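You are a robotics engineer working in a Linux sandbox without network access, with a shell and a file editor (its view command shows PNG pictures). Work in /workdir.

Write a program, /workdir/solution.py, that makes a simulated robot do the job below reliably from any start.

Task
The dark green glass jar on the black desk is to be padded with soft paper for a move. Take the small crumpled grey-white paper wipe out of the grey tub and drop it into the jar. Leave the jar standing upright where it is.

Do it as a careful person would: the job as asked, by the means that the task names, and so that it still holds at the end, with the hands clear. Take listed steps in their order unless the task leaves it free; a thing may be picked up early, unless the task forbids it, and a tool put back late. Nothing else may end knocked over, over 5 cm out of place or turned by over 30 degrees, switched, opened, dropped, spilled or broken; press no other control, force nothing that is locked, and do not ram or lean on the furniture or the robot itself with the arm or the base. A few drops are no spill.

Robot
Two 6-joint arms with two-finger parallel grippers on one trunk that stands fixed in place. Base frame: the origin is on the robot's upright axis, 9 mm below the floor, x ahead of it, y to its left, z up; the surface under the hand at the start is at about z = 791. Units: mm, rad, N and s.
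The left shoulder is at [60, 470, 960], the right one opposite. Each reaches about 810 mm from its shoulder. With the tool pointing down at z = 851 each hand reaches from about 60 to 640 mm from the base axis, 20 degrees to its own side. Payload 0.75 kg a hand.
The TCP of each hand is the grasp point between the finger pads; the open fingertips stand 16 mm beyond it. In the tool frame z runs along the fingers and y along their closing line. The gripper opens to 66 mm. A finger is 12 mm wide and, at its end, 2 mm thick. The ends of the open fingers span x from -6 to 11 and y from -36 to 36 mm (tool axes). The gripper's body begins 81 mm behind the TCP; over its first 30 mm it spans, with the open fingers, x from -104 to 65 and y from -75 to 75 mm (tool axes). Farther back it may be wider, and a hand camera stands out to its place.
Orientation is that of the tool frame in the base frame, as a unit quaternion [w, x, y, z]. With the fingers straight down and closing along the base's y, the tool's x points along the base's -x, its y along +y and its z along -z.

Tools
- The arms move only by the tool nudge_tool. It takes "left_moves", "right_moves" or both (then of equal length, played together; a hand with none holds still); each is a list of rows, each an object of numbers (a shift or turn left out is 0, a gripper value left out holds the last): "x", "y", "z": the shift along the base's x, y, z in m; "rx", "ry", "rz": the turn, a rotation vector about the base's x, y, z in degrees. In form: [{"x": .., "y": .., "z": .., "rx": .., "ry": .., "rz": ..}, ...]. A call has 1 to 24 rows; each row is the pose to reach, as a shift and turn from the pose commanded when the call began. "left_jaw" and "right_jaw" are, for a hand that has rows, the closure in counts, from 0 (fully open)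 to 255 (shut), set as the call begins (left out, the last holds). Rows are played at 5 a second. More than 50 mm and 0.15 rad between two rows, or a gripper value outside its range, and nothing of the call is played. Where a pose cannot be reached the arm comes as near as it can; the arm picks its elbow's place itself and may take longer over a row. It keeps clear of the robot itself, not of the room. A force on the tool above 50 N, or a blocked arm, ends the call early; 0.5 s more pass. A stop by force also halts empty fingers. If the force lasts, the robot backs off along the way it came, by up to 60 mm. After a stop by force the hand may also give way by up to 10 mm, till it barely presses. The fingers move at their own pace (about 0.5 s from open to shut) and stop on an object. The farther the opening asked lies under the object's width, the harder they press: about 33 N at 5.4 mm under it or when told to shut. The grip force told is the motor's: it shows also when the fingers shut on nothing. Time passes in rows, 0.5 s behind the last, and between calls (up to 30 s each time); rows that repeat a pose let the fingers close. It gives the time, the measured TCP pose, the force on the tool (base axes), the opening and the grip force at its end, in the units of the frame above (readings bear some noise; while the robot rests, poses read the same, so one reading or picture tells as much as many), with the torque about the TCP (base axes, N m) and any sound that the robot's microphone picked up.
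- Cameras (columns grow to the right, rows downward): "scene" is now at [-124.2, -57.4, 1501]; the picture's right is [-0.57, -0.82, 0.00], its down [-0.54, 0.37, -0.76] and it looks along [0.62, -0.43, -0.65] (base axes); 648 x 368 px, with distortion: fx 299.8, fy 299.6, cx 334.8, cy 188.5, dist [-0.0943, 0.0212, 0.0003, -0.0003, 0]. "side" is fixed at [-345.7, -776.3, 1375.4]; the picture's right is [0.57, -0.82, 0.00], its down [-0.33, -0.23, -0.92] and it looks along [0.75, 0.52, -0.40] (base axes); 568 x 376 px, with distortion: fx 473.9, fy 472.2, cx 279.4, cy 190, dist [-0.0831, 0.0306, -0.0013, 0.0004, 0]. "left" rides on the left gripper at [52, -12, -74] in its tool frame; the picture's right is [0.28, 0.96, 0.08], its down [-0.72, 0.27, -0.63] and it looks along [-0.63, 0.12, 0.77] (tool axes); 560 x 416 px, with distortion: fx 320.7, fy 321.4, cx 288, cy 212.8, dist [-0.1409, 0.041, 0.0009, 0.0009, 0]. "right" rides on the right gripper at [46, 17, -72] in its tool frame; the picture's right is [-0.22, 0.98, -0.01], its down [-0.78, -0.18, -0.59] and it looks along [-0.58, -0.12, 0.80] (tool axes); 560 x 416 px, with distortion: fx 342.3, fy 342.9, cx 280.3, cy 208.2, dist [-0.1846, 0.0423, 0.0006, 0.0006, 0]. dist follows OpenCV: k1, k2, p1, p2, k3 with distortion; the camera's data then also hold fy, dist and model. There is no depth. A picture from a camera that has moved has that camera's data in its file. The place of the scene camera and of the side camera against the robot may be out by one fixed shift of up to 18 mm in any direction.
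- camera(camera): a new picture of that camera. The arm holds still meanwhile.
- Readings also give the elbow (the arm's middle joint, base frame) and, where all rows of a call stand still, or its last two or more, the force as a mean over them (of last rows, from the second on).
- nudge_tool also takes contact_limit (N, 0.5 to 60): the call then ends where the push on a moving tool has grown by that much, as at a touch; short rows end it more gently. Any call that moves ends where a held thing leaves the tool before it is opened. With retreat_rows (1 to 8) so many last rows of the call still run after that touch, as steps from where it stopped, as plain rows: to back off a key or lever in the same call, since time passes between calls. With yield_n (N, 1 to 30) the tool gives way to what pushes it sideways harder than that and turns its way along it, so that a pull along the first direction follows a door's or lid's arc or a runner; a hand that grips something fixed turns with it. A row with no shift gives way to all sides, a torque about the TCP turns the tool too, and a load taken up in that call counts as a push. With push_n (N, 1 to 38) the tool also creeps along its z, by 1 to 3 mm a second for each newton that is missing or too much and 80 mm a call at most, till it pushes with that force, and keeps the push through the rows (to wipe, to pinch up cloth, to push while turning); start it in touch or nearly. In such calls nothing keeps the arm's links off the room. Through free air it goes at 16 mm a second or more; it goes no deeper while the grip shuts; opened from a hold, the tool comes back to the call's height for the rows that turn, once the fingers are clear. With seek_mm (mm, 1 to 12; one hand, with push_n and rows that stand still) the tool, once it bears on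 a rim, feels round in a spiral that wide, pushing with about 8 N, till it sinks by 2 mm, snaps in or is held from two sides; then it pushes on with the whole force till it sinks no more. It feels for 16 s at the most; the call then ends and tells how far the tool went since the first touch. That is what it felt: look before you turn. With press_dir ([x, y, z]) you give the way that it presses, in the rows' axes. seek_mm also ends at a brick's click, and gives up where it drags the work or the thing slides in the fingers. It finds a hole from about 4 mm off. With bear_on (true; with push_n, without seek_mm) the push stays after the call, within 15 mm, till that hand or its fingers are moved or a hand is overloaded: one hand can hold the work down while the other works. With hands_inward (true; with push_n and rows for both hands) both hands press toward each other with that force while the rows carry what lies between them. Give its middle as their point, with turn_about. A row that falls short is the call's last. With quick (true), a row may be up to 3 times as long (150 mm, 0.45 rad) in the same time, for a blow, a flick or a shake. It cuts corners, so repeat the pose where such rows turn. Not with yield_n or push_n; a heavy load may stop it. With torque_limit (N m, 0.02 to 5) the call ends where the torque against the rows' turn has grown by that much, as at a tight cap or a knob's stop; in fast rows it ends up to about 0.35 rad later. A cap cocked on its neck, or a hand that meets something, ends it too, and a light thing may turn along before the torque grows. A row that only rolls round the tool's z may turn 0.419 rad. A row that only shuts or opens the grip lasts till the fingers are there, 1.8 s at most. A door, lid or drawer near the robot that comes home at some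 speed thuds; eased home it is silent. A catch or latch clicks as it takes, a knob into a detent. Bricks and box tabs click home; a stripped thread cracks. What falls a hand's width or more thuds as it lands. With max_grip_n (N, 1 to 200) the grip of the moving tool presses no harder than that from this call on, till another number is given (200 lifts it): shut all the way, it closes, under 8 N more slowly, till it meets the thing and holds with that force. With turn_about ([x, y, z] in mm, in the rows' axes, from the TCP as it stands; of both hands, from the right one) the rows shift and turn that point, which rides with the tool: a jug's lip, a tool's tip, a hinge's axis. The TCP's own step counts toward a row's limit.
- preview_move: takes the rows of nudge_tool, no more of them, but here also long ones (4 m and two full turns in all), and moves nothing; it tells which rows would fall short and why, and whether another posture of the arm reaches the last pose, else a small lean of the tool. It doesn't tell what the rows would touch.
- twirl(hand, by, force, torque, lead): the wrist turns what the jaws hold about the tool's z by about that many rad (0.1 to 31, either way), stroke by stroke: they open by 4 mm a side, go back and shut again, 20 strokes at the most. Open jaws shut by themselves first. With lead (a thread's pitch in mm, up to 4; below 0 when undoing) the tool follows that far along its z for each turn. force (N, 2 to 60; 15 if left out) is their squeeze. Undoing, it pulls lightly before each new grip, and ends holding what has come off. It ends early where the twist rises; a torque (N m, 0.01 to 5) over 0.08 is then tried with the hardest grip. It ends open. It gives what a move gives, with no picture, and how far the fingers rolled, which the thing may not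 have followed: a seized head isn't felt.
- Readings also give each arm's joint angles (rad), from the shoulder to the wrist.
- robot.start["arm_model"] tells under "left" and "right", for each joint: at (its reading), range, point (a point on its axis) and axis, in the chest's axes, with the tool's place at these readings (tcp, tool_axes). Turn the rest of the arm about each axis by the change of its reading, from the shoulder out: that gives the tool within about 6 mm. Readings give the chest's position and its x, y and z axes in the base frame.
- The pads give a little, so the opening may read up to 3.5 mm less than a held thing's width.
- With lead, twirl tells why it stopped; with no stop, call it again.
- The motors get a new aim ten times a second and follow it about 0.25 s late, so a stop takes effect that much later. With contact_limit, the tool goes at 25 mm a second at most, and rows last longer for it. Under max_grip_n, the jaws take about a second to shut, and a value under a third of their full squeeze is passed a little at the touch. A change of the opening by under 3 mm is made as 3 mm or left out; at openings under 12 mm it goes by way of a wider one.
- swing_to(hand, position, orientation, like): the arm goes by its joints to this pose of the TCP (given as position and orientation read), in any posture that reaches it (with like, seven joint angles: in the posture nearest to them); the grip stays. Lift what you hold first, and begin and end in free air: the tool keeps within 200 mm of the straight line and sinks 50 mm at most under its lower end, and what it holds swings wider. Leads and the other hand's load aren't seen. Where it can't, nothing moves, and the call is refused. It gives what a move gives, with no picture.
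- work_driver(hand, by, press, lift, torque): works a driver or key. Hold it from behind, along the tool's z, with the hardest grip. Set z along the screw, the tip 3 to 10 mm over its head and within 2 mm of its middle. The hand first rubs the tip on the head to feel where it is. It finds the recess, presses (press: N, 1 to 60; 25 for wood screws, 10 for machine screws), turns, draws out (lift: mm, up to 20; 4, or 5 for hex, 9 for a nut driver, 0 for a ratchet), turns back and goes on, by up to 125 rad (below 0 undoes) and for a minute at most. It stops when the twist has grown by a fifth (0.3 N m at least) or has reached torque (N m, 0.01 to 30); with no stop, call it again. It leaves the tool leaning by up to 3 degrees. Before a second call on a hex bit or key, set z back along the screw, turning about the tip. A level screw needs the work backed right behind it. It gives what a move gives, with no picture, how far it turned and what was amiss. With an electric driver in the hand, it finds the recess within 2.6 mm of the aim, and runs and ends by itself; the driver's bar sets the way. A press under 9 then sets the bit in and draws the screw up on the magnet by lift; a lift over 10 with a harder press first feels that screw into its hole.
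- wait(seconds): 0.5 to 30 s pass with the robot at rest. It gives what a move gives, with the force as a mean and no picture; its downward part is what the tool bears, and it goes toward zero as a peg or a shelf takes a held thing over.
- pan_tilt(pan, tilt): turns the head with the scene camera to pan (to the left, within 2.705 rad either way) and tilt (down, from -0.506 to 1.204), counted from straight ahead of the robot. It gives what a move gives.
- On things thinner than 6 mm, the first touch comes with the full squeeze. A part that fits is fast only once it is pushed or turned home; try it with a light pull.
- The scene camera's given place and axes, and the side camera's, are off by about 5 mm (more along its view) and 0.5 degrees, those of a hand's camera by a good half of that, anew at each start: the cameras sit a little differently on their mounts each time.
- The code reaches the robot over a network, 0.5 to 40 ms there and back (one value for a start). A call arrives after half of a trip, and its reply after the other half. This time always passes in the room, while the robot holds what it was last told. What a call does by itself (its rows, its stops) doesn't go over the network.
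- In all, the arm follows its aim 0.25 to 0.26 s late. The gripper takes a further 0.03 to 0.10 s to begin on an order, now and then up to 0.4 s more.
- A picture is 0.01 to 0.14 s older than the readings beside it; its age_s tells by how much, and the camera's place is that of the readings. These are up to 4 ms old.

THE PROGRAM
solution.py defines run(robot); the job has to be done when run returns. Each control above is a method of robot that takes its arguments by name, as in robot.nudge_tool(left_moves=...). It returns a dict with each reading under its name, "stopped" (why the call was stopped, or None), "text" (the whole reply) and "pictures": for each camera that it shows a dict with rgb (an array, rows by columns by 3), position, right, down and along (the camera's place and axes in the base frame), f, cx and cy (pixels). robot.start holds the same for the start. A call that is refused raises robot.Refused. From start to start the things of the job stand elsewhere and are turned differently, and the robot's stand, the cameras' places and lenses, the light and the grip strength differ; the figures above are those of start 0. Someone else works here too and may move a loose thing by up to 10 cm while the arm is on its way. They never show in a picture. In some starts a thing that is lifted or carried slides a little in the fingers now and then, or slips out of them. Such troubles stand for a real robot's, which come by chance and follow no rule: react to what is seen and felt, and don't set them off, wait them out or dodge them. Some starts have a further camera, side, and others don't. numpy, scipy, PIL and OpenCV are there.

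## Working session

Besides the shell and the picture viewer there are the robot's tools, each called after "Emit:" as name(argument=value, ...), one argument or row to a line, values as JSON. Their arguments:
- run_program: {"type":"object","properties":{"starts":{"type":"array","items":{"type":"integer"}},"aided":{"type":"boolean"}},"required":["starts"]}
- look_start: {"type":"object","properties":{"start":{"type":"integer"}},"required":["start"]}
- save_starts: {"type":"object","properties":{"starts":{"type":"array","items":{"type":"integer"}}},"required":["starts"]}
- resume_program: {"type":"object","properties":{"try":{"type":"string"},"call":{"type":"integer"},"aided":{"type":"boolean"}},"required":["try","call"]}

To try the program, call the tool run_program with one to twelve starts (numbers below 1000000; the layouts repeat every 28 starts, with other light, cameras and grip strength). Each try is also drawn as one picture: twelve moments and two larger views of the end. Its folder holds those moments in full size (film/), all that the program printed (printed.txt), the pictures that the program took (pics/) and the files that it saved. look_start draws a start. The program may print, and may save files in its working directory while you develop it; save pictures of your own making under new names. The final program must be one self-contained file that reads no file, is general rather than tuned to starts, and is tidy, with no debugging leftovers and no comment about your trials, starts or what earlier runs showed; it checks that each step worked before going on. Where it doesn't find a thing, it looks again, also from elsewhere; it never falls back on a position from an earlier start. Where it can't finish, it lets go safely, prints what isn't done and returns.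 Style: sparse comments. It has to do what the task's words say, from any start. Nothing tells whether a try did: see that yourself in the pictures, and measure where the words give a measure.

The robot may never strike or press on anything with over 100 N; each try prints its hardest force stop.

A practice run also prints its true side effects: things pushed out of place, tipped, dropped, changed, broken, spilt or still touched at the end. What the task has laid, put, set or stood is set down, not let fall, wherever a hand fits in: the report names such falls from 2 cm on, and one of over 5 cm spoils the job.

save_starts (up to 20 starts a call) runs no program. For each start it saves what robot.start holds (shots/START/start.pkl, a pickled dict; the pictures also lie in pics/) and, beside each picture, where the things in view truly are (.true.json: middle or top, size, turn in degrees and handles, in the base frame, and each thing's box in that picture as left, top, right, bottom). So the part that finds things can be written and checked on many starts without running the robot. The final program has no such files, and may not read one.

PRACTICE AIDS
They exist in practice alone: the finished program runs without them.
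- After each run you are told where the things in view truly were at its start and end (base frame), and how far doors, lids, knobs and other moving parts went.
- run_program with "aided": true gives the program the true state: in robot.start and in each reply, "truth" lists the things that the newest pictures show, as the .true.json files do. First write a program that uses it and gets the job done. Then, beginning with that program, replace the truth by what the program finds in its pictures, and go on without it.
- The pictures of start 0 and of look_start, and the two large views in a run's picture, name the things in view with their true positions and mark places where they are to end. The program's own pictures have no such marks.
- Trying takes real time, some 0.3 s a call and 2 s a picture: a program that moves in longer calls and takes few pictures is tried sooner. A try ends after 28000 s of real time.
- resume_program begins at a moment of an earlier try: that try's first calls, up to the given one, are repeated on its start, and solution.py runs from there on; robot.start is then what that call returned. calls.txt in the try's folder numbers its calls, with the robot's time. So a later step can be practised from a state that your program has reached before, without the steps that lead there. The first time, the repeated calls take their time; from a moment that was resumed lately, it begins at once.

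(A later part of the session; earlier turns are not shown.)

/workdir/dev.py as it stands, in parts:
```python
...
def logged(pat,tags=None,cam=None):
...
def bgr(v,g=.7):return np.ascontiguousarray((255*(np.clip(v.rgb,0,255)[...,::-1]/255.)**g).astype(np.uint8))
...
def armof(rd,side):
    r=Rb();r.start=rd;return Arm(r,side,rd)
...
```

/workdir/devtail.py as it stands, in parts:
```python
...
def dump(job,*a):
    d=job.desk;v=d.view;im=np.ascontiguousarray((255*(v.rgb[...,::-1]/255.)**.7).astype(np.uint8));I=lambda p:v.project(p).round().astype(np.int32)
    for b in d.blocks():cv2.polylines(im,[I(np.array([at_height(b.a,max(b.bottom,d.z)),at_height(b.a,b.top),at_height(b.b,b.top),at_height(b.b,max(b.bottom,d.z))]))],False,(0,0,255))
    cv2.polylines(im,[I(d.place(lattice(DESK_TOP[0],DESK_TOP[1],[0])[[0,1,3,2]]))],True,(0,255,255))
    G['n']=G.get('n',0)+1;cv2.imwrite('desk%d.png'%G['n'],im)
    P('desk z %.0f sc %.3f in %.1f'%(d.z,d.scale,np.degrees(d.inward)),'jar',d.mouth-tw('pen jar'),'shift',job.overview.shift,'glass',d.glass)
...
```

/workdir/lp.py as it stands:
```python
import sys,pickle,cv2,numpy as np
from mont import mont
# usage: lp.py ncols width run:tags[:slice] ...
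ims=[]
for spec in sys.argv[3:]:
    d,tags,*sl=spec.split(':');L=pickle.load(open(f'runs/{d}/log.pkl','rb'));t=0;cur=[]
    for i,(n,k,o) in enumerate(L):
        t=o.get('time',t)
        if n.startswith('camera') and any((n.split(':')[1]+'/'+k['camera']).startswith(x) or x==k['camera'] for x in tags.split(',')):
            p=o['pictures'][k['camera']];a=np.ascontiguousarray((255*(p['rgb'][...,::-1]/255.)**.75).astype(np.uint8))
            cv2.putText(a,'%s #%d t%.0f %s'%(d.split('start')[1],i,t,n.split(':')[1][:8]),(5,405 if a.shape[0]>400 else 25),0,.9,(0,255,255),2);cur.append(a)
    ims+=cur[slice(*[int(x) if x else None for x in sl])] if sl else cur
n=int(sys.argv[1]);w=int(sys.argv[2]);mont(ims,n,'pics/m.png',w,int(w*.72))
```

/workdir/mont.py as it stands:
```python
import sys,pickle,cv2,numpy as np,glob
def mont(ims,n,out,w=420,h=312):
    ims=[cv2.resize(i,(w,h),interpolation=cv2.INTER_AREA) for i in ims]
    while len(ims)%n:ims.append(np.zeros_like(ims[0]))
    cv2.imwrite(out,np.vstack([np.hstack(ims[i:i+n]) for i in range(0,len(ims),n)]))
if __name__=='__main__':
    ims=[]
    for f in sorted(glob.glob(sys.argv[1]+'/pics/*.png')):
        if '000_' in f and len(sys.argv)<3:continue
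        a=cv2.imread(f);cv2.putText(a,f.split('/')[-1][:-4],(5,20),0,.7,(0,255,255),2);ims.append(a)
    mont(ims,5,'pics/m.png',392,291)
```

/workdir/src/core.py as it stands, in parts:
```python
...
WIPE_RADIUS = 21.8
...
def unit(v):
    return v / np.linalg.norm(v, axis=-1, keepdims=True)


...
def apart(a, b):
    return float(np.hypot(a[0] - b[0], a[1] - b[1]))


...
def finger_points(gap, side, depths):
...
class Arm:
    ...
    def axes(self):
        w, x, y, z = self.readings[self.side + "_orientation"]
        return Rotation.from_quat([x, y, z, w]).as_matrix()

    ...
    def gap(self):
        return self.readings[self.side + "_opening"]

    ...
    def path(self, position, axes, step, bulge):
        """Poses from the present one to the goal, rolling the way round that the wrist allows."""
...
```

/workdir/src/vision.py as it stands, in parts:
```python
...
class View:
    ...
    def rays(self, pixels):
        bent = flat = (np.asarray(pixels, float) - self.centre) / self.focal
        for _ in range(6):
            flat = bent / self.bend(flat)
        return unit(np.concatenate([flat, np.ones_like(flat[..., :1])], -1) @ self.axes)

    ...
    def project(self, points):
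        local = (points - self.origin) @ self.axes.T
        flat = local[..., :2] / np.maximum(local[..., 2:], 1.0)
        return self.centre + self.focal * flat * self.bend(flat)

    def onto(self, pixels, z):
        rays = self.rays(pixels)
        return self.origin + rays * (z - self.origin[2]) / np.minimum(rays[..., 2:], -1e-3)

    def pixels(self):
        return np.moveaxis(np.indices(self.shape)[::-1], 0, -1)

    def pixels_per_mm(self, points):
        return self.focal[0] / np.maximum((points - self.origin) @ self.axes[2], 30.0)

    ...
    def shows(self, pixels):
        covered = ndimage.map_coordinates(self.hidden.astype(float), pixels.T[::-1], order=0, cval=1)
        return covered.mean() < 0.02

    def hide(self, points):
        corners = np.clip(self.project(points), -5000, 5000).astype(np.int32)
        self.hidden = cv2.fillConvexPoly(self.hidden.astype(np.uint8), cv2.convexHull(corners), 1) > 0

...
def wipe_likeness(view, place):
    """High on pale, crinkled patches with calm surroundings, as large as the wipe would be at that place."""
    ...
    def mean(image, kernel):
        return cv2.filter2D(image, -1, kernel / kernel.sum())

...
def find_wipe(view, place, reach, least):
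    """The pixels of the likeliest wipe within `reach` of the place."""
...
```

Emit:
run_program(
  starts=[11,20,21,5,25,14],
  aided=true,
)

```text
start 11: the program ran to its end; ended at 225 s after 188 calls; force stops 0; side effects: none; picture: runs/024_start11/film.png
truly, at the start (base frame, mm): crumpled wipe middle [426.0, -78.0, 706.0]; pen jar middle [629.0, 102.0, 748.0], turned 50.0 degrees; synthesizer high b key middle [440.0, 408.0, 788.0], turned to -0.0 degrees (shut 0.0, open 4.0); grey parts tub middle [407.0, -104.0, 733.0], turned -92.0 degrees; synthesizer high a sharp key middle [480.0, 417.0, 797.0], turned to -0.0 degrees (shut 0.0, open 4.0); synthesizer high a key middle [440.0, 430.0, 788.0], turned to -0.0 degrees (shut 0.0, open 4.0); set list middle [432.0, 233.0, 693.0], its own corners [[299.0, 325.0, 693.0], [307.0, 131.0, 695.0], [565.0, 141.0, 693.0], [558.0, 335.0, 693.0]], 100% lying open; synthesizer high g sharp key middle [480.0, 439.0, 797.0], turned to -0.0 degrees (shut 0.0, open 4.0); synthesizer volume knob middle [548.0, 432.0, 833.0], turned to 0.0 degrees (shut 0.0, open 270.0); synthesizer high g key middle [441.0, 452.0, 788.0], turned to -0.0 degrees (shut 0.0, open 4.0); synthesizer high f sharp key middle [481.0, 461.0, 797.0], turned to -0.0 degrees (shut 0.0, open 4.0); synthesizer tempo knob middle [597.0, 438.0, 873.0], turned to 0.0 degrees (shut 0.0, open 270.0); synthesizer high f key middle [442.0, 474.0, 788.0], turned to -0.0 degrees (shut 0.0, open 4.0); synthesizer high e key middle [442.0, 495.0, 788.0], turned to -0.0 degrees (shut 0.0, open 4.0); synthesizer release knob middle [550.0, 489.0, 833.0], turned to 0.0 degrees (shut 0.0, open 270.0); synthesizer spread knob middle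 [599.0, 481.0, 873.0], turned to 270.0 degrees (shut 0.0, open 270.0)
truly, at the end (base frame, mm): crumpled wipe middle [619.0, 106.0, 714.0]; pen jar middle [629.0, 102.0, 748.0], turned 50.0 degrees; coiled data cable middle [525.0, 91.0, 695.0]; set list middle [432.0, 233.0, 693.0], its own corners [[299.0, 325.0, 693.0], [307.0, 131.0, 695.0], [565.0, 141.0, 693.0], [558.0, 335.0, 693.0]], 100% lying open; drinking glass middle [665.0, 229.0, 754.0], turned -107.0 degrees; travel flask middle [381.0, -780.0, 1025.0], turned -92.0 degrees; grey parts tub middle [407.0, -103.0, 733.0], turned -92.0 degrees; synthesizer high b key middle [440.0, 408.0, 788.0], turned to -0.0 degrees (shut 0.0, open 4.0); synthesizer high a sharp key middle [480.0, 417.0, 797.0], turned to -0.0 degrees (shut 0.0, open 4.0); synthesizer volume knob middle [548.0, 432.0, 833.0], turned to 0.0 degrees (shut 0.0, open 270.0); synthesizer tempo knob middle [597.0, 438.0, 873.0], turned to 0.0 degrees (shut 0.0, open 270.0); synthesizer high a key middle [440.0, 430.0, 788.0], turned to -0.0 degrees (shut 0.0, open 4.0); synthesizer high g sharp key middle [480.0, 439.0, 797.0], turned to -0.0 degrees (shut 0.0, open 4.0); synthesizer high g key middle [441.0, 452.0, 788.0], turned to -0.0 degrees (shut 0.0, open 4.0); orange patch cable source plug middle [623.0, 434.0, 1030.0], turned -92.0 degrees; synthesizer high f sharp key middle [481.0, 461.0, 797.0], turned to -0.0 degrees (shut 0.0, open 4.0)
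truly, parts that move: synthesizer high b key turns from 0 (shut) to 4 (open) degrees: -0 at the start, -0 to -0 on the way, -0 at the end; synthesizer high a sharp key turns from 0 (shut) to 4 (open) degrees: -0 at the start, -0 to -0 on the way, -0 at the end; synthesizer high a key turns from 0 (shut) to 4 (open) degrees: -0 at the start, -0 to -0 on the way, -0 at the end; synthesizer high g sharp key turns from 0 (shut) to 4 (open) degrees: -0 at the start, -0 to -0 on the way, -0 at the end; synthesizer volume knob turns from 0 (shut) to 270 (open) degrees: 0 at the start, 0 to 0 on the way, 0 at the end; synthesizer high g key turns from 0 (shut) to 4 (open) degrees: -0 at the start, -0 to -0 on the way, -0 at the end; synthesizer high f sharp key turns from 0 (shut) to 4 (open) degrees: -0 at the start, -0 to -0 on the way, -0 at the end; synthesizer tempo knob turns from 0 (shut) to 270 (open) degrees: 0 at the start, 0 to 0 on the way, 0 at the end
50 INJECT at [444.9  45.6 875.7]
51 TROUBLE Slipped('the wipe is not in the fingers')
107 MOVED coiled data cable [547.0, 65.0, 695.0] [531.0, 85.0, 695.0]
108 MOVED coiled data cable [531.0, 85.0, 695.0] [524.0, 91.0, 695.0]
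131 TROUBLE Trouble('the wipe clings to a finger')
The wipe is in the jar.

start 20: the program ran to its end; ended at 139 s after 114 calls; force stops 0; side effects: none; picture: runs/024_start20/film.png
truly, at the start (base frame, mm): crumpled wipe middle [454.0, -549.0, 794.0]; pen jar middle [690.0, -278.0, 843.0], turned 60.0 degrees; synthesizer low e key middle [547.0, 464.0, 890.0], turned to -0.0 degrees (shut 0.0, open 4.0); synthesizer low f key middle [545.0, 439.0, 890.0], turned to -0.0 degrees (shut 0.0, open 4.0); synthesizer low d key middle [550.0, 490.0, 890.0], turned to -0.0 degrees (shut 0.0, open 4.0); synthesizer low g key middle [543.0, 414.0, 890.0], turned to -0.0 degrees (shut 0.0, open 4.0); synthesizer low c key middle [552.0, 515.0, 890.0], turned to -0.0 degrees (shut 0.0, open 4.0); synthesizer low a key middle [540.0, 389.0, 890.0], turned to -0.0 degrees (shut 0.0, open 4.0); synthesizer low b key middle [538.0, 363.0, 890.0], turned to -0.0 degrees (shut 0.0, open 4.0); synthesizer low d sharp key middle [594.0, 473.0, 900.0], turned to -0.0 degrees (shut 0.0, open 4.0); synthesizer low f sharp key middle [590.0, 422.0, 900.0], turned to -0.0 degrees (shut 0.0, open 4.0); synthesizer low c sharp key middle [597.0, 498.0, 900.0], turned to -0.0 degrees (shut 0.0, open 4.0); synthesizer mid c key middle [536.0, 338.0, 890.0], turned to -0.0 degrees (shut 0.0, open 4.0); synthesizer low g sharp key middle [587.0, 397.0, 900.0], turned to -0.0 degrees (shut 0.0, open 4.0); synthesizer mod wheel middle [566.0, 573.0, 888.0], turned to 0.0 degrees (shut 0.0, open 70.0); synthesizer low a sharp key middle [585.0, 372.0, 900.0], turned to -0.0 degrees (shut 0.0, open 4.0)
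truly, at the end (base frame, mm): crumpled wipe middle [518.0, -312.0, 794.0]; pen jar middle [690.0, -278.0, 843.0], turned 60.0 degrees; coiled data cable middle [545.0, -384.0, 781.0]; set list middle [484.0, -191.0, 780.0], its own corners [[337.0, -75.0, 779.0], [332.0, -299.0, 781.0], [631.0, -306.0, 779.0], [636.0, -82.0, 779.0]], 100% lying open; synthesizer low e key middle [547.0, 464.0, 890.0], turned to -0.0 degrees (shut 0.0, open 4.0); synthesizer low f key middle [545.0, 439.0, 890.0], turned to -0.0 degrees (shut 0.0, open 4.0); synthesizer low d key middle [550.0, 490.0, 890.0], turned to -0.0 degrees (shut 0.0, open 4.0); synthesizer low g key middle [543.0, 414.0, 890.0], turned to -0.0 degrees (shut 0.0, open 4.0); synthesizer low c key middle [552.0, 515.0, 890.0], turned to -0.0 degrees (shut 0.0, open 4.0); synthesizer low a key middle [540.0, 389.0, 890.0], turned to -0.0 degrees (shut 0.0, open 4.0); synthesizer low b key middle [538.0, 363.0, 890.0], turned to -0.0 degrees (shut 0.0, open 4.0); synthesizer low d sharp key middle [594.0, 473.0, 900.0], turned to -0.0 degrees (shut 0.0, open 4.0); synthesizer low f sharp key middle [590.0, 422.0, 900.0], turned to -0.0 degrees (shut 0.0, open 4.0); synthesizer low c sharp key middle [597.0, 498.0, 900.0], turned to -0.0 degrees (shut 0.0, open 4.0); synthesizer mid c key middle [536.0, 338.0, 890.0], turned to -0.0 degrees (shut 0.0, open 4.0); synthesizer low g sharp key middle [587.0, 397.0, 900.0], turned to -0.0 degrees (shut 0.0, open 4.0)
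truly, parts that move: synthesizer low e key turns from 0 (shut) to 4 (open) degrees: -0 at the start, -0 to -0 on the way, -0 at the end; synthesizer low f key turns from 0 (shut) to 4 (open) degrees: -0 at the start, -0 to -0 on the way, -0 at the end; synthesizer low d key turns from 0 (shut) to 4 (open) degrees: -0 at the start, -0 to -0 on the way, -0 at the end; synthesizer low g key turns from 0 (shut) to 4 (open) degrees: -0 at the start, -0 to -0 on the way, -0 at the end; synthesizer low c key turns from 0 (shut) to 4 (open) degrees: -0 at the start, -0 to -0 on the way, -0 at the end; synthesizer low a key turns from 0 (shut) to 4 (open) degrees: -0 at the start, -0 to -0 on the way, -0 at the end; synthesizer low b key turns from 0 (shut) to 4 (open) degrees: -0 at the start, -0 to -0 on the way, -0 at the end; synthesizer low d sharp key turns from 0 (shut) to 4 (open) degrees: -0 at the start, -0 to -0 on the way, -0 at the end
50 INJECT at [ 508.1 -382.5  976.8]
70 TROUBLE Trouble('the wipe is not seen in the jar')
105 TROUBLE Trouble('things have been moved')
137 TROUBLE Trouble('the wipe is no longer where it was')
Not done: the wipe has not been put into the jar (the wipe is no longer where it was).

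start 21: the program ran to its end; ended at 144 s after 126 calls; force stops 0; side effects: none; picture: runs/024_start21/film.png
truly, at the start (base frame, mm): crumpled wipe middle [636.0, 276.0, 802.0]; pen jar middle [594.0, 613.0, 850.0], turned -108.0 degrees
truly, at the end (base frame, mm): crumpled wipe middle [575.0, 475.0, 804.0]; pen jar middle [594.0, 613.0, 850.0], turned -108.0 degrees; coiled data cable middle [619.0, 490.0, 789.0]; memory stick middle [681.0, 425.0, 791.0], turned 23.0 degrees; set list middle [391.0, 535.0, 787.0], its own corners [[210.0, 504.0, 786.0], [371.0, 352.0, 789.0], [573.0, 567.0, 787.0], [412.0, 719.0, 787.0]], 100% lying open; drinking glass middle [606.0, 744.0, 858.0], turned -18.0 degrees; grey parts tub middle [642.0, 240.0, 832.0], turned -47.0 degrees; synthesizer high b key middle [258.0, 683.0, 896.0], turned to -0.0 degrees (shut 0.0, open 4.0); synthesizer high a sharp key middle [283.0, 723.0, 906.0], turned to -0.0 degrees (shut 0.0, open 4.0); synthesizer volume knob middle [326.0, 790.0, 947.0], turned to 0.0 degrees (shut 0.0, open 270.0); synthesizer high a key middle [241.0, 702.0, 896.0], turned to -0.0 degrees (shut 0.0, open 4.0); synthesizer high g sharp key middle [266.0, 742.0, 906.0], turned to -0.0 degrees (shut 0.0, open 4.0); synthesizer tempo knob middle [362.0, 834.0, 992.0], turned to 0.0 degrees (shut 0.0, open 270.0); synthesizer high g key middle [224.0, 720.0, 896.0], turned to -0.0 degrees (shut 0.0, open 4.0); synthesizer high f sharp key middle [249.0, 760.0, 906.0], turned to -0.0 degrees (shut 0.0, open 4.0); synthesizer high f key middle [207.0, 739.0, 896.0], turned to -0.0 degrees (shut 0.0, open 4.0)
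truly, parts that move: synthesizer high b key turns from 0 (shut) to 4 (open) degrees: -0 at the start, -0 to -0 on the way, -0 at the end; synthesizer high a key turns from 0 (shut) to 4 (open) degrees: -0 at the start, -0 to -0 on the way, -0 at the end; synthesizer high a sharp key turns from 0 (shut) to 4 (open) degrees: -0 at the start, -0 to -0 on the way, -0 at the end; synthesizer high g key turns from 0 (shut) to 4 (open) degrees: -0 at the start, -0 to -0 on the way, -0 at the end; synthesizer high g sharp key turns from 0 (shut) to 4 (open) degrees: -0 at the start, -0 to -0 on the way, -0 at the end; synthesizer high f key turns from 0 (shut) to 4 (open) degrees: -0 at the start, -0 to -0 on the way, -0 at the end; synthesizer high f sharp key turns from 0 (shut) to 4 (open) degrees: -0 at the start, -0 to -0 on the way, -0 at the end; synthesizer volume knob turns from 0 (shut) to 270 (open) degrees: 0 at the start, 0 to 0 on the way, 0 at the end
47 INJECT at [523.4 487.6 998. ]
66 TROUBLE Trouble('the wipe is not seen in the jar')
108 TROUBLE Trouble('things have been moved')
142 TROUBLE Trouble('the wipe is no longer where it was')
Not done: the wipe has not been put into the jar (the wipe is no longer where it was).

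start 5: the program ran to its end; ended at 156 s after 131 calls; force stops 0; side effects: none; picture: runs/024_start5/film.png
truly, at the start (base frame, mm): crumpled wipe middle [384.0, -132.0, 709.0]; pen jar middle [579.0, 109.0, 750.0], turned -95.0 degrees; grey parts tub middle [367.0, -160.0, 739.0], turned -87.0 degrees; synthesizer high b key middle [365.0, 360.0, 792.0], turned to -0.0 degrees (shut 0.0, open 4.0); synthesizer high a sharp key middle [405.0, 373.0, 801.0], turned to -0.0 degrees (shut 0.0, open 4.0); orange patch cable source plug middle [550.0, 403.0, 1039.0], turned -87.0 degrees; synthesizer high a key middle [363.0, 382.0, 792.0], turned to -0.0 degrees (shut 0.0, open 4.0); modular synth power switch middle [609.0, 352.0, 1036.0], turned to -0.0 degrees (shut 0.0, open 50.0); set list middle [372.0, 181.0, 694.0], its own corners [[228.0, 263.0, 693.0], [253.0, 66.0, 696.0], [516.0, 98.0, 694.0], [492.0, 296.0, 694.0]], 100% lying open; synthesizer volume knob middle [473.0, 394.0, 838.0], turned to 0.0 degrees (shut 0.0, open 270.0); synthesizer high g sharp key middle [404.0, 396.0, 801.0], turned to -0.0 degrees (shut 0.0, open 4.0); synthesizer high g key middle [362.0, 405.0, 792.0], turned to -0.0 degrees (shut 0.0, open 4.0); synthesizer tempo knob middle [523.0, 404.0, 878.0], turned to 0.0 degrees (shut 0.0, open 270.0); synthesizer high f sharp key middle [402.0, 418.0, 801.0], turned to -0.0 degrees (shut 0.0, open 4.0); synthesizer high f key middle [361.0, 427.0, 792.0], turned to -0.0 degrees (shut 0.0, open 4.0); synthesizer high e key middle [360.0, 450.0, 792.0], turned to -0.0 degrees (shut 0.0, open 4.0)
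truly, at the end (base frame, mm): crumpled wipe middle [573.0, 109.0, 712.0]; pen jar middle [579.0, 109.0, 750.0], turned -95.0 degrees; coiled data cable middle [505.0, 21.0, 696.0]; set list middle [372.0, 181.0, 694.0], its own corners [[228.0, 263.0, 693.0], [253.0, 66.0, 696.0], [516.0, 98.0, 694.0], [492.0, 296.0, 694.0]], 100% lying open; drinking glass middle [616.0, 211.0, 759.0], turned -73.0 degrees; synthesizer high b key middle [365.0, 360.0, 792.0], turned to -0.0 degrees (shut 0.0, open 4.0); synthesizer high a sharp key middle [405.0, 373.0, 801.0], turned to -0.0 degrees (shut 0.0, open 4.0); synthesizer volume knob middle [473.0, 394.0, 838.0], turned to 0.0 degrees (shut 0.0, open 270.0); synthesizer tempo knob middle [523.0, 404.0, 878.0], turned to 0.0 degrees (shut 0.0, open 270.0); synthesizer high a key middle [363.0, 382.0, 792.0], turned to -0.0 degrees (shut 0.0, open 4.0); synthesizer high g sharp key middle [404.0, 396.0, 801.0], turned to -0.0 degrees (shut 0.0, open 4.0); modular synth power switch middle [609.0, 352.0, 1036.0], turned to -0.0 degrees (shut 0.0, open 50.0); travel flask middle [408.0, -859.0, 1035.0], turned -87.0 degrees; synthesizer high g key middle [362.0, 405.0, 792.0], turned to -0.0 degrees (shut 0.0, open 4.0); orange patch cable source plug middle [550.0, 403.0, 1039.0], turned -87.0 degrees; grey parts tub middle [367.0, -162.0, 739.0], turned -86.0 degrees
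truly, parts that move: synthesizer high b key turns from 0 (shut) to 4 (open) degrees: -0 at the start, -0 to -0 on the way, -0 at the end; synthesizer high a sharp key turns from 0 (shut) to 4 (open) degrees: -0 at the start, -0 to -0 on the way, -0 at the end; synthesizer high a key turns from 0 (shut) to 4 (open) degrees: -0 at the start, -0 to -0 on the way, -0 at the end; modular synth power switch turns from 0 (shut) to 50 (open) degrees: -0 at the start, -0 to -0 on the way, -0 at the end; synthesizer volume knob turns from 0 (shut) to 270 (open) degrees: 0 at the start, 0 to 0 on the way, 0 at the end; synthesizer high g sharp key turns from 0 (shut) to 4 (open) degrees: -0 at the start, -0 to -0 on the way, -0 at the end; synthesizer high g key turns from 0 (shut) to 4 (open) degrees: -0 at the start, -0 to -0 on the way, -0 at the end; synthesizer tempo knob turns from 0 (shut) to 270 (open) degrees: 0 at the start, 0 to 0 on the way, 0 at the end
46 INJECT at [424.9  42.8 894.5]
63 TROUBLE Trouble('the wipe is not seen in the jar')
94 TROUBLE Trouble('things have been moved')
The wipe is in the jar.

start 25: the program ran to its end; ended at 126 s after 89 calls; force stops 0; side effects: none; picture: runs/024_start25/film.png
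truly, at the start (base frame, mm): crumpled wipe middle [381.0, -143.0, 719.0]; pen jar middle [606.0, 2.0, 763.0], turned 180.0 degrees; set list middle [416.0, 179.0, 706.0], its own corners [[287.0, 286.0, 706.0], [277.0, 85.0, 708.0], [545.0, 73.0, 706.0], [554.0, 274.0, 706.0]], 100% lying open; synthesizer high b key middle [439.0, 359.0, 805.0], turned to -0.0 degrees (shut 0.0, open 4.0); synthesizer high a sharp key middle [481.0, 365.0, 814.0], turned to -0.0 degrees (shut 0.0, open 4.0); synthesizer high a key middle [441.0, 381.0, 805.0], turned to -0.0 degrees (shut 0.0, open 4.0); grey parts tub middle [361.0, -166.0, 746.0], turned -97.0 degrees; synthesizer high g sharp key middle [483.0, 388.0, 814.0], turned to -0.0 degrees (shut 0.0, open 4.0); synthesizer high g key middle [444.0, 404.0, 805.0], turned to -0.0 degrees (shut 0.0, open 4.0); synthesizer volume knob middle [552.0, 375.0, 852.0], turned to 0.0 degrees (shut 0.0, open 270.0); coiled data cable middle [519.0, -4.0, 708.0]; synthesizer high f sharp key middle [486.0, 411.0, 814.0], turned to -0.0 degrees (shut 0.0, open 4.0); computer mouse middle [372.0, -377.0, 724.0], turned -131.0 degrees; synthesizer high f key middle [446.0, 427.0, 805.0], turned to -0.0 degrees (shut 0.0, open 4.0); synthesizer tempo knob middle [604.0, 376.0, 892.0], turned to 0.0 degrees (shut 0.0, open 270.0); orange patch cable source plug middle [631.0, 370.0, 1055.0], turned -97.0 degrees
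truly, at the end (base frame, mm): crumpled wipe middle [456.0, -112.0, 723.0]; pen jar middle [606.0, 2.0, 763.0], turned 180.0 degrees; grey parts tub middle [361.0, -166.0, 746.0], turned -97.0 degrees; computer mouse middle [372.0, -377.0, 724.0], turned -131.0 degrees; coiled data cable middle [519.0, -4.0, 708.0]; set list middle [416.0, 179.0, 706.0], its own corners [[287.0, 286.0, 706.0], [277.0, 85.0, 708.0], [545.0, 73.0, 706.0], [554.0, 274.0, 706.0]], 100% lying open; monitor lead middle [594.0, -439.0, 720.0]; monitor cord middle [761.0, -256.0, 739.0]; drinking glass middle [666.0, 155.0, 766.0], turned -122.0 degrees
truly, parts that move: synthesizer high b key turns from 0 (shut) to 4 (open) degrees: -0 at the start, -0 to -0 on the way, -0 at the end; synthesizer high a sharp key turns from 0 (shut) to 4 (open) degrees: -0 at the start, -0 to -0 on the way, -0 at the end; synthesizer high a key turns from 0 (shut) to 4 (open) degrees: -0 at the start, -0 to -0 on the way, -0 at the end; synthesizer high g sharp key turns from 0 (shut) to 4 (open) degrees: -0 at the start, -0 to -0 on the way, -0 at the end; synthesizer high g key turns from 0 (shut) to 4 (open) degrees: -0 at the start, -0 to -0 on the way, -0 at the end; synthesizer volume knob turns from 0 (shut) to 270 (open) degrees: 0 at the start, 0 to 0 on the way, 0 at the end; synthesizer high f sharp key turns from 0 (shut) to 4 (open) degrees: -0 at the start, -0 to -0 on the way, -0 at the end; synthesizer high f key turns from 0 (shut) to 4 (open) degrees: -0 at the start, -0 to -0 on the way, -0 at the end
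50 INJECT at [ 406.  -105.8  891.2]
52 TROUBLE Slipped('the wipe is not in the fingers')
94 TROUBLE Trouble('the wipe is no longer where it was')
122 TROUBLE Trouble('the wipe is no longer where it was')
Not done: the wipe has not been put into the jar (the wipe is no longer where it was).

start 14: the program ran to its end; ended at 105 s after 80 calls; force stops 0; side effects: none; picture: runs/024_start14/film.png
truly, at the start (base frame, mm): crumpled wipe middle [387.0, 16.0, 709.0]; pen jar middle [563.0, 302.0, 752.0], turned 36.0 degrees; orange patch cable source plug middle [509.0, 564.0, 1040.0], turned -83.0 degrees; modular synth power switch middle [571.0, 517.0, 1037.0], turned to -0.0 degrees (shut 0.0, open 50.0); synthesizer power switch middle [475.0, 527.0, 877.0], turned to -0.0 degrees (shut 0.0, open 50.0); synthesizer tempo knob middle [482.0, 563.0, 880.0], turned to 0.0 degrees (shut 0.0, open 270.0); green patch cable middle [545.0, 609.0, 1082.0]; green patch cable source plug middle [500.0, 644.0, 1040.0], turned -83.0 degrees; synthesizer volume knob middle [433.0, 550.0, 840.0], turned to 0.0 degrees (shut 0.0, open 270.0); synthesizer spread knob middle [477.0, 608.0, 880.0], turned to 270.0 degrees (shut 0.0, open 270.0); synthesizer high a sharp key middle [366.0, 525.0, 803.0], turned to -0.0 degrees (shut 0.0, open 4.0); grey parts tub middle [372.0, -12.0, 737.0], turned -83.0 degrees; synthesizer high b key middle [327.0, 509.0, 794.0], turned to -0.0 degrees (shut 0.0, open 4.0); synthesizer high g sharp key middle [364.0, 547.0, 803.0], turned to -0.0 degrees (shut 0.0, open 4.0); synthesizer release knob middle [426.0, 608.0, 840.0], turned to 0.0 degrees (shut 0.0, open 270.0); synthesizer high a key middle [325.0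, 531.0, 794.0], turned to -0.0 degrees (shut 0.0, open 4.0)
truly, at the end (base frame, mm): crumpled wipe middle [451.0, 237.0, 706.0]; pen jar middle [563.0, 302.0, 752.0], turned 36.0 degrees; coiled data cable middle [488.0, 179.0, 698.0]; set list middle [346.0, 332.0, 696.0], its own corners [[198.0, 404.0, 696.0], [235.0, 210.0, 698.0], [495.0, 259.0, 696.0], [458.0, 454.0, 696.0]], 100% lying open; travel flask middle [448.0, -700.0, 1036.0], turned -83.0 degrees; drinking glass middle [619.0, 419.0, 762.0], turned -113.0 degrees; grey parts tub middle [373.0, -13.0, 737.0], turned -83.0 degrees; synthesizer high a sharp key middle [366.0, 525.0, 803.0], turned to -0.0 degrees (shut 0.0, open 4.0); synthesizer high b key middle [327.0, 509.0, 794.0], turned to -0.0 degrees (shut 0.0, open 4.0); synthesizer volume knob middle [433.0, 550.0, 840.0], turned to 0.0 degrees (shut 0.0, open 270.0); synthesizer high a key middle [325.0, 531.0, 794.0], turned to -0.0 degrees (shut 0.0, open 4.0); synthesizer high g sharp key middle [364.0, 547.0, 803.0], turned to -0.0 degrees (shut 0.0, open 4.0); synthesizer tempo knob middle [482.0, 563.0, 880.0], turned to 0.0 degrees (shut 0.0, open 270.0); modular synth power switch middle [571.0, 517.0, 1037.0], turned to -0.0 degrees (shut 0.0, open 50.0); synthesizer high g key middle [322.0, 554.0, 794.0], turned to -0.0 degrees (shut 0.0, open 4.0); synthesizer high f sharp key middle [361.0, 570.0, 803.0], turned to -0.0 degrees (shut 0.0, open 4.0)
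truly, parts that move: modular synth power switch turns from 0 (shut) to 50 (open) degrees: -0 at the start, -0 to -0 on the way, -0 at the end; synthesizer power switch turns from 0 (shut) to 50 (open) degrees: -0 at the start, -0 to -0 on the way, -0 at the end; synthesizer tempo knob turns from 0 (shut) to 270 (open) degrees: 0 at the start, 0 to 0 on the way, 0 at the end; synthesizer volume knob turns from 0 (shut) to 270 (open) degrees: 0 at the start, 0 to 0 on the way, 0 at the end; synthesizer spread knob turns from 0 (shut) to 270 (open) degrees: 270 at the start, 270 to 270 on the way, 270 at the end; synthesizer high a sharp key turns from 0 (shut) to 4 (open) degrees: -0 at the start, -0 to -0 on the way, -0 at the end; synthesizer high b key turns from 0 (shut) to 4 (open) degrees: -0 at the start, -0 to -0 on the way, -0 at the end; synthesizer high g sharp key turns from 0 (shut) to 4 (open) degrees: -0 at the start, -0 to -0 on the way, -0 at the end
49 INJECT at [404.5 177.6 887.6]
50 TROUBLE Slipped('the wipe is not in the fingers')
79 TROUBLE Trouble('things have been moved')
103 TROUBLE Trouble('the wipe is no longer where it was')
Not done: the wipe has not been put into the jar (the wipe is no longer where it was).
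```

```bash
cd /workdir && for s in 20 21 25 14; do echo == $s; awk '/INJECT/{p=1} p' runs/024_start$s/out.txt | grep "look\|spots\|TROUBLE\|pinch" | cut -c1-130; done; python lp.py 5 384 024_start20:inspect/r,pick:-5: 024_start21:inspect/l,pick:-5: 024_start25:inspect/l,pick:-5: 024_start14:inspect/l,pick:-5:
```

```text
== 20
70 TROUBLE Trouble('the wipe is not seen in the jar')
70 pinch [-23.  10.   0.] 66.0 clr 37
93 spots [[10.0, -30.0, -5.0], [-10.0, -70.0, -5.0], [-78.0, -276.0, -5.0], [54.0, -122.0, -5.0], [-263.0, -584.0, -5.0], [-70.0, 
102 look True 1 [ 4.7 -9.4 -5.9] m2.8 tool [-94.8  -8.6 210.2]
104 look True 2 [ 7.7 -2.6 -5.9] m3.0 tool [-68.3  20.5 155.2]
105 look True 3 [  2.5 -21.9  -3.1] m4.1 tool [-36.4 -74.9 124.5]
105 TROUBLE Trouble('things have been moved')
110 spots [[15.0, -32.0, -5.0], [-10.0, -70.0, -5.0], [-80.0, -276.0, -5.0], [53.0, -123.0, -5.0], [-260.0, -434.0, -5.0], [-261.0
118 look True 1 [ 4.4 -8.1 -5.9] m3.0 tool [-87.6  -2.6 213.7]
119 look True 2 [ 7.6 -3.8 -5.9] m3.1 tool [-66.2  20.5 158.5]
120 look False 3 [  2.2 -22.3  -3.1] m5.7 tool [-39.9 -75.  127.6]
122 look True 1 [ 7.3 -6.8 -5.8] m2.5 tool [-107.7   23.2  221.7]
123 look True 2 [ 3.1 -4.8 -6.1] m2.9 tool [-62.6  20.5 154.8]
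125 look False 3 [  0.7 -21.4  -2.6] m5.7 tool [-42.9 -73.5 127.9]
127 look False 0 [ -79.5 -276.2   -4.8] m-1.0 tool [-82.9 -33.8 222.4]
129 look True 1 [ 8.   2.4 -5.7] m2.1 tool [-46.1  95.6 211.6]
131 look True 2 [  3.9 -12.3  -6.1] m2.8 tool [-55.8   5.  154.7]
132 look True 3 [ -0.4 -26.   -2.5] m4.5 tool [-43.7 -70.3 125.1]
132 pinch [16. 10.  0.] 66.0 clr 24
137 look False 4 [  3.7 -11.1  -3.3] m4.7 tool [  2.3  10.3 115.8]
137 TROUBLE Trouble('the wipe is no longer where it was')
== 21
66 TROUBLE Trouble('the wipe is not seen in the jar')
66 pinch [-23.  10.  -0.] 66.0 clr 31
84 spots [[-73.0, 355.0, -5.0], [-52.0, 14.0, -5.0], [72.0, -237.0, -5.0], [45.0, -42.0, -5.0], [-6.0, -19.0, -5.0], [9.0, 41.0, -
91 look True 1 [-175.2  252.8   -6.2] m1.9 tool [ -6.4   8.6 236.7]
94 look False 1 [-175.2  252.8   -6.2] m-1.0 tool [-110.2  -19.2  288. ]
97 look False 0 [-51.8  14.1  -5.3] m-1.0 tool [-82.1  10.8 212. ]
100 look False 0 [  71.8 -237.2   -5.3] m-1.0 tool [-85.1  16.7 210.8]
101 look True 1 [18.9  9.5 -6.4] m3.0 tool [-55.7  68.3 208.9]
103 look False 2 [-5.4 10.1 -2.7] m5.1 tool [-37.9 -24.4 152.5]
105 look False 0 [ -6.4 -19.   -5.3] m-1.0 tool [-81.6  15.1 212.4]
106 look True 1 [ 1.9  4.3 -4.8] m1.1 tool [-77.2 -19.5 212.1]
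107 look True 2 [ 1.5  4.1 -4.5] m1.2 tool [-62.4 -30.7 159.1]
108 look True 3 [ 0.4 -0.1 -5.8] m1.2 tool [-50.6  47.3 130.2]
108 TROUBLE Trouble('things have been moved')
113 spots [[-34.0, 397.0, -5.0], [-52.0, 14.0, -5.0], [72.0, -237.0, -5.0], [45.0, -42.0, -5.0], [-6.0, -19.0, -5.0], [9.0, 41.0, 
120 look True 1 [-107.7  344.3   -6.8] m3.9 tool [-76.2  34.4 289.7]
122 look False 1 [-107.7  344.3   -6.8] m-1.0 tool [-142.6  -11.1  369.1]
126 look False 0 [-51.8  14.1  -5.3] m-1.0 tool [-84.7  12.6 207.6]
128 look False 0 [  71.8 -237.2   -5.3] m-1.0 tool [-92.5  15.7 203.7]
130 look True 1 [20.1 11.  -6.5] m3.3 tool [-59.   74.1 209.3]
132 look False 2 [-5.  10.6 -1.8] m5.7 tool [-34.5 -27.9 154.2]
134 look True 1 [-2.5  2.4 -4.6] m1.4 tool [-81.9  32.  220.3]
135 look True 2 [ 3.6  1.6 -4.2] m1.6 tool [-67.6 -28.5 157.4]
136 look True 3 [-1.1  2.  -4.3] m1.5 tool [-44.1  48.7 132. ]
136 pinch [-9. 20.  0.] 66.0 clr 22
142 look False 3 [-1.1  2.  -4.3] m-1.0 tool [ 20.4   0.7 113.6]
142 TROUBLE Trouble('the wipe is no longer where it was')
== 25
52 TROUBLE Slipped('the wipe is not in the fingers')
52 pinch [41. 10. -0.] 66.0 clr 41
72 spots [[1.0, -15.0, -7.0], [-49.0, 7.0, -7.0], [-93.0, -71.0, -7.0], [29.0, 13.0, -7.0], [3.0, 233.0, -7.0], [-94.0, -49.0, -7.
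81 look True 1 [-11.  -13.2  -6.5] m0.2 tool [-92.  -15.4 211.8]
82 look True 2 [-7.2 -7.6 -6.2] m0.4 tool [-74.7  22.1 157.9]
84 look True 3 [  1.2 -12.   -3.9] m1.1 tool [-57.2 -61.6 129. ]
84 pinch [11. 40.  0.] 48.0 clr 18
92 look True 3 [  1.2 -12.   -3.9] m-1.0 tool [ 42.    5.6 110.5]
94 look False 4 [ 13.8 -16.   10.9] m5.8 tool [-8.9 -5.2 37.1]
94 TROUBLE Trouble('the wipe is no longer where it was')
100 spots [[1.0, -12.0, -7.0], [-49.0, 7.0, -7.0], [-93.0, -69.0, -7.0], [29.0, 16.0, -7.0], [7.0, 239.0, -7.0], [120.0, -209.0, -
109 look True 1 [-10.3 -12.4  -6.5] m0.0 tool [-92.7 -16.1 210.6]
111 look True 2 [ -6.7 -10.9  -6.1] m0.9 tool [-72.6  19.  158.3]
112 look True 3 [  1.8 -12.4  -4.2] m1.1 tool [-58.9 -59.7 130.4]
112 pinch [11. 40.  0.] 48.0 clr 18
120 look True 3 [  1.8 -12.4  -4.2] m-1.0 tool [ 44.3   4.2 109.7]
122 look False 4 [ 14.2 -16.2  10.9] m5.8 tool [-7.4 -5.7 36.9]
122 TROUBLE Trouble('the wipe is no longer where it was')
== 14
50 TROUBLE Slipped('the wipe is not in the fingers')
50 pinch [-58.  10.   0.] 66.0 clr 46
68 spots [[-9.0, -2.0, -2.0], [-46.0, -59.0, -2.0], [-72.0, -252.0, -2.0], [25.0, -92.0, -2.0], [-151.0, -261.0, -2.0]]
76 look True 1 [-5. -2. -2.] m0.5 tool [-102.2   27.   211.6]
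78 look True 2 [-0.9  2.4 -1.3] m1.4 tool [-67.2 -14.2 155.5]
79 look True 3 [ 1.9 -6.2 -3. ] m2.1 tool [-58.9  46.6 132.5]
79 TROUBLE Trouble('things have been moved')
84 spots [[-9.0, -4.0, -2.0], [-46.0, -59.0, -2.0], [-71.0, -251.0, -2.0], [27.0, -92.0, -2.0], [66.0, -86.0, -2.0], [-150.0, -260
91 look True 1 [-4.4 -2.  -2.1] m0.3 tool [-101.7   33.6  214. ]
93 look False 2 [ -3.8 -11.1  -2.5] m4.5 tool [-71.9 -29.5 158.5]
94 look True 1 [-3.  -6.3 -2. ] m0.5 tool [-83.5  91.6 218.7]
96 look True 2 [-2.9  7.1 -2.5] m0.9 tool [-60.2  -9.4 159.5]
98 look True 3 [ 1.4 -4.7 -4.2] m1.5 tool [-60.   45.6 133. ]
98 pinch [-31.  10.  -0.] 66.0 clr 26
103 look False 4 [ 8.5 -2.  -4.7] m5.5 tool [  4.5   7.5 115.5]
103 TROUBLE Trouble('the wipe is no longer where it was')
```

View /workdir/pics/m.png

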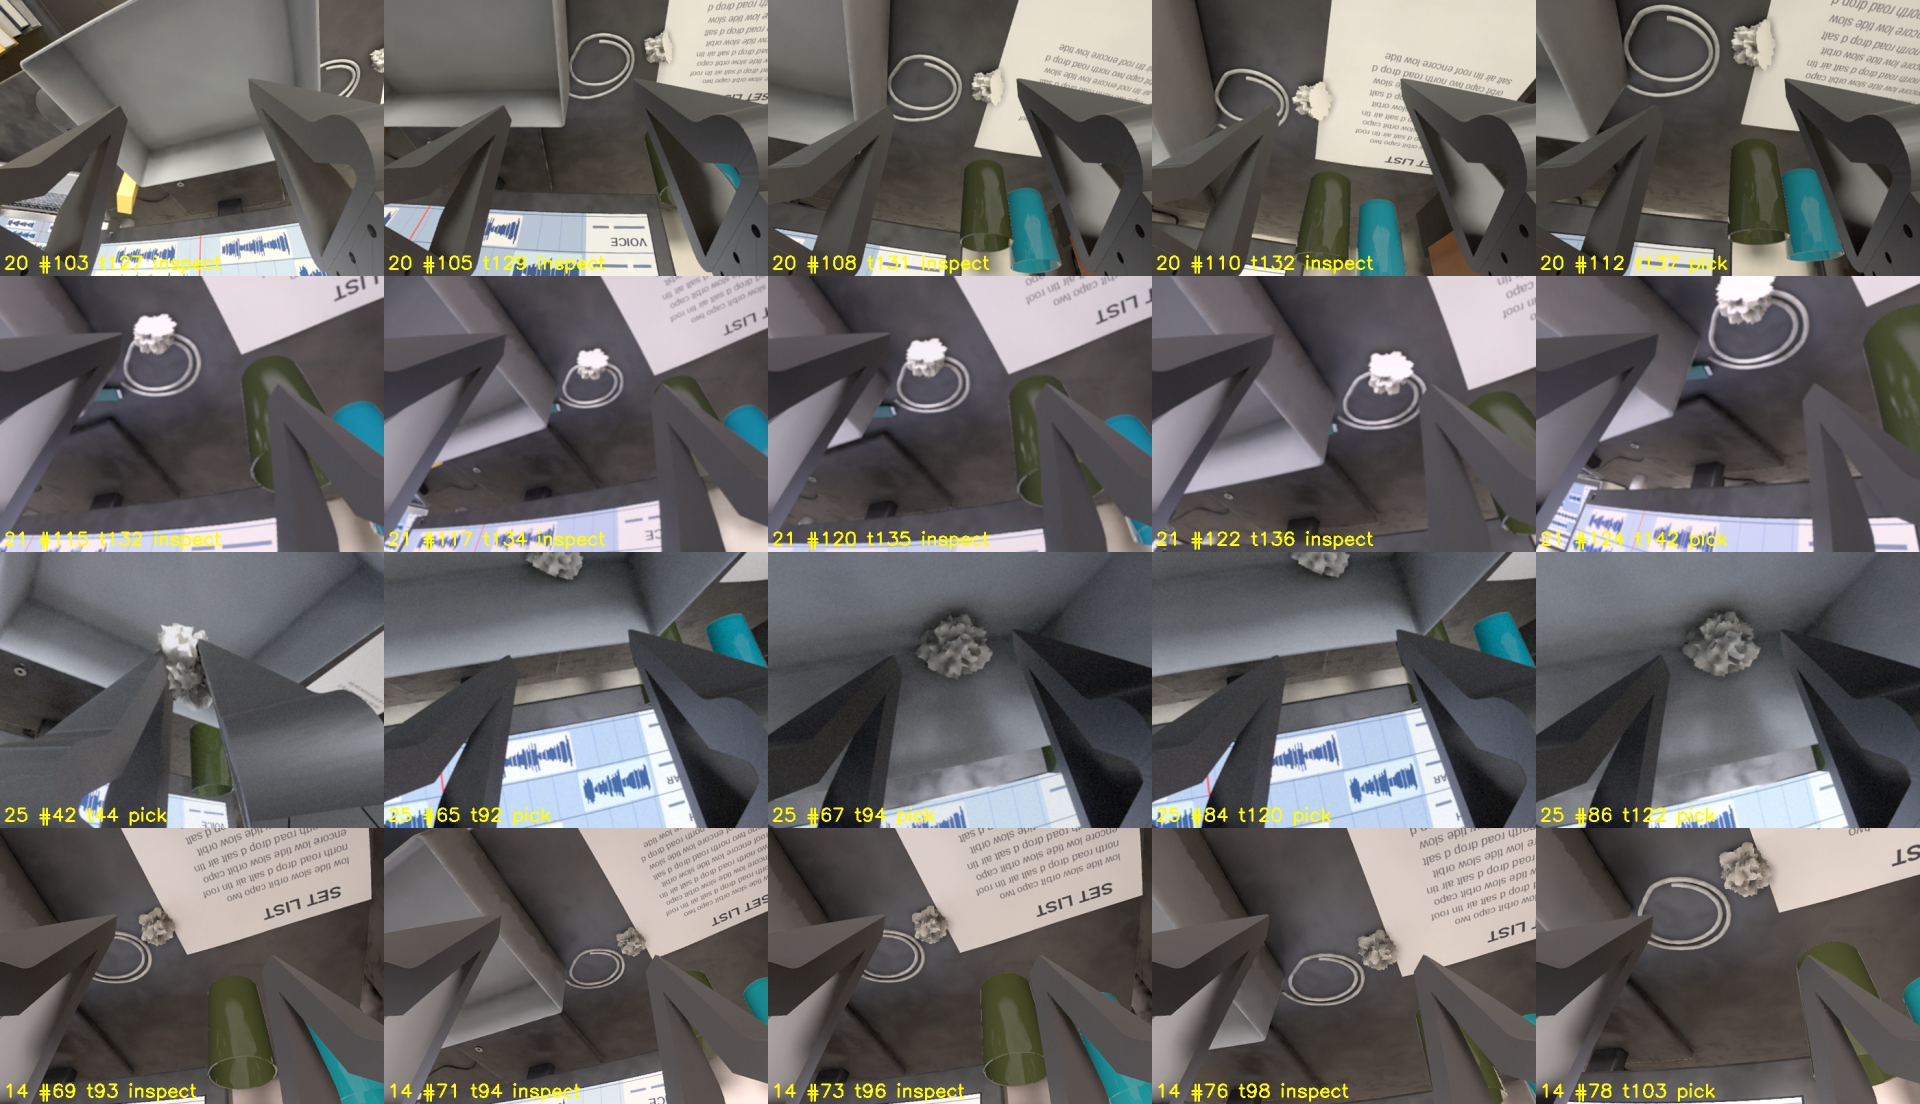

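```bash
cd /workdir && cat > v16.py <<'E'
exec(open('dev.py').read())
import os
if not os.path.exists('out_set.pkl') or 'new' in sys.argv:
    S=[]
    for f in sorted(glob.glob('runs/0[12]*/out.txt')):
        if 'INJECT' not in open(f).read():continue
        run=f.split('/')[1];w0=None;cur=[]
        for s,tag,c,p,T,rd in logged(run,('inspect','pick'),'hand'):
            w=np.array(T['crumpled wipe']['centre']);w0=w if w0 is None else w0
            if apart(w,w0)<60 or rd[c+'_opening']<30:continue
            v=View(p);a=armof(rd,c)
            for sd in(-1,1):v.hide(a.position+finger_points(a.gap,sd,[16,-10,-35,-50])@a.axes.T)
            px=v.project(w)
            if v.shows(px[None]) and (w-v.origin)@v.axes[2]>50 and not any(np.linalg.norm(v.origin-x[2].origin)<25 for x in cur):cur.append((run,tag,v,w))
        S+=cur
    pickle.dump(S,open('out_set.pkl','wb'))
S=pickle.load(open('out_set.pkl','rb'));ims=[];Z=[]
for run,tag,v,w in S:
    patch=find_wipe(v,w,45,.35);a=bgr(v,.9);px=v.project(w);r=WIPE_RADIUS*v.pixels_per_mm(w);t='-'
    lk=(wipe_likeness(v,w)*(np.linalg.norm(v.onto(v.pixels(),w[2])-w,axis=-1)<45)).max()
    if patch is not None:
        px=patch.mean(0);rays=v.rays(patch);ray=unit(rays.mean(0));sz=np.sqrt(2*np.mean(np.sum((rays-ray)**2,1)))*np.linalg.norm(w-v.origin)/np.sqrt(np.linalg.norm(ray*[.72,.72,1]))/((w[2]-24)/750);t='%.0f'%sz;Z.append(sz)
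    k=30/r;M=np.c_[k*np.eye(2),64-k*px];c=cv2.warpAffine(a,M,(128,128))
    if patch is not None:
        m=np.zeros((128,128),np.uint8);q=np.clip(patch*k+M[:,2],0,127).round().astype(int);m[q[:,1],q[:,0]]=1;m=cv2.morphologyEx(m,cv2.MORPH_CLOSE,np.ones((3,3),np.uint8))
        cv2.drawContours(c,cv2.findContours(m,0,1)[0],-1,(0,0,255))
    cv2.putText(c,'%s %s %.1f'%(run.split('start')[1],t,lk),(2,12),0,.45,(0,255,0));ims.append(c)
n=14;ims+=[ims[0]*0]*(-len(ims)%n);cv2.imwrite('pics/m.png',np.vstack([np.hstack(ims[i:i+n]) for i in range(0,len(ims),n)]));print(len(S),len(Z),np.mean(Z),np.std(Z))
E
python v16.py new
```

```text
55 54 20.992432985499303 2.6152237468534567
```

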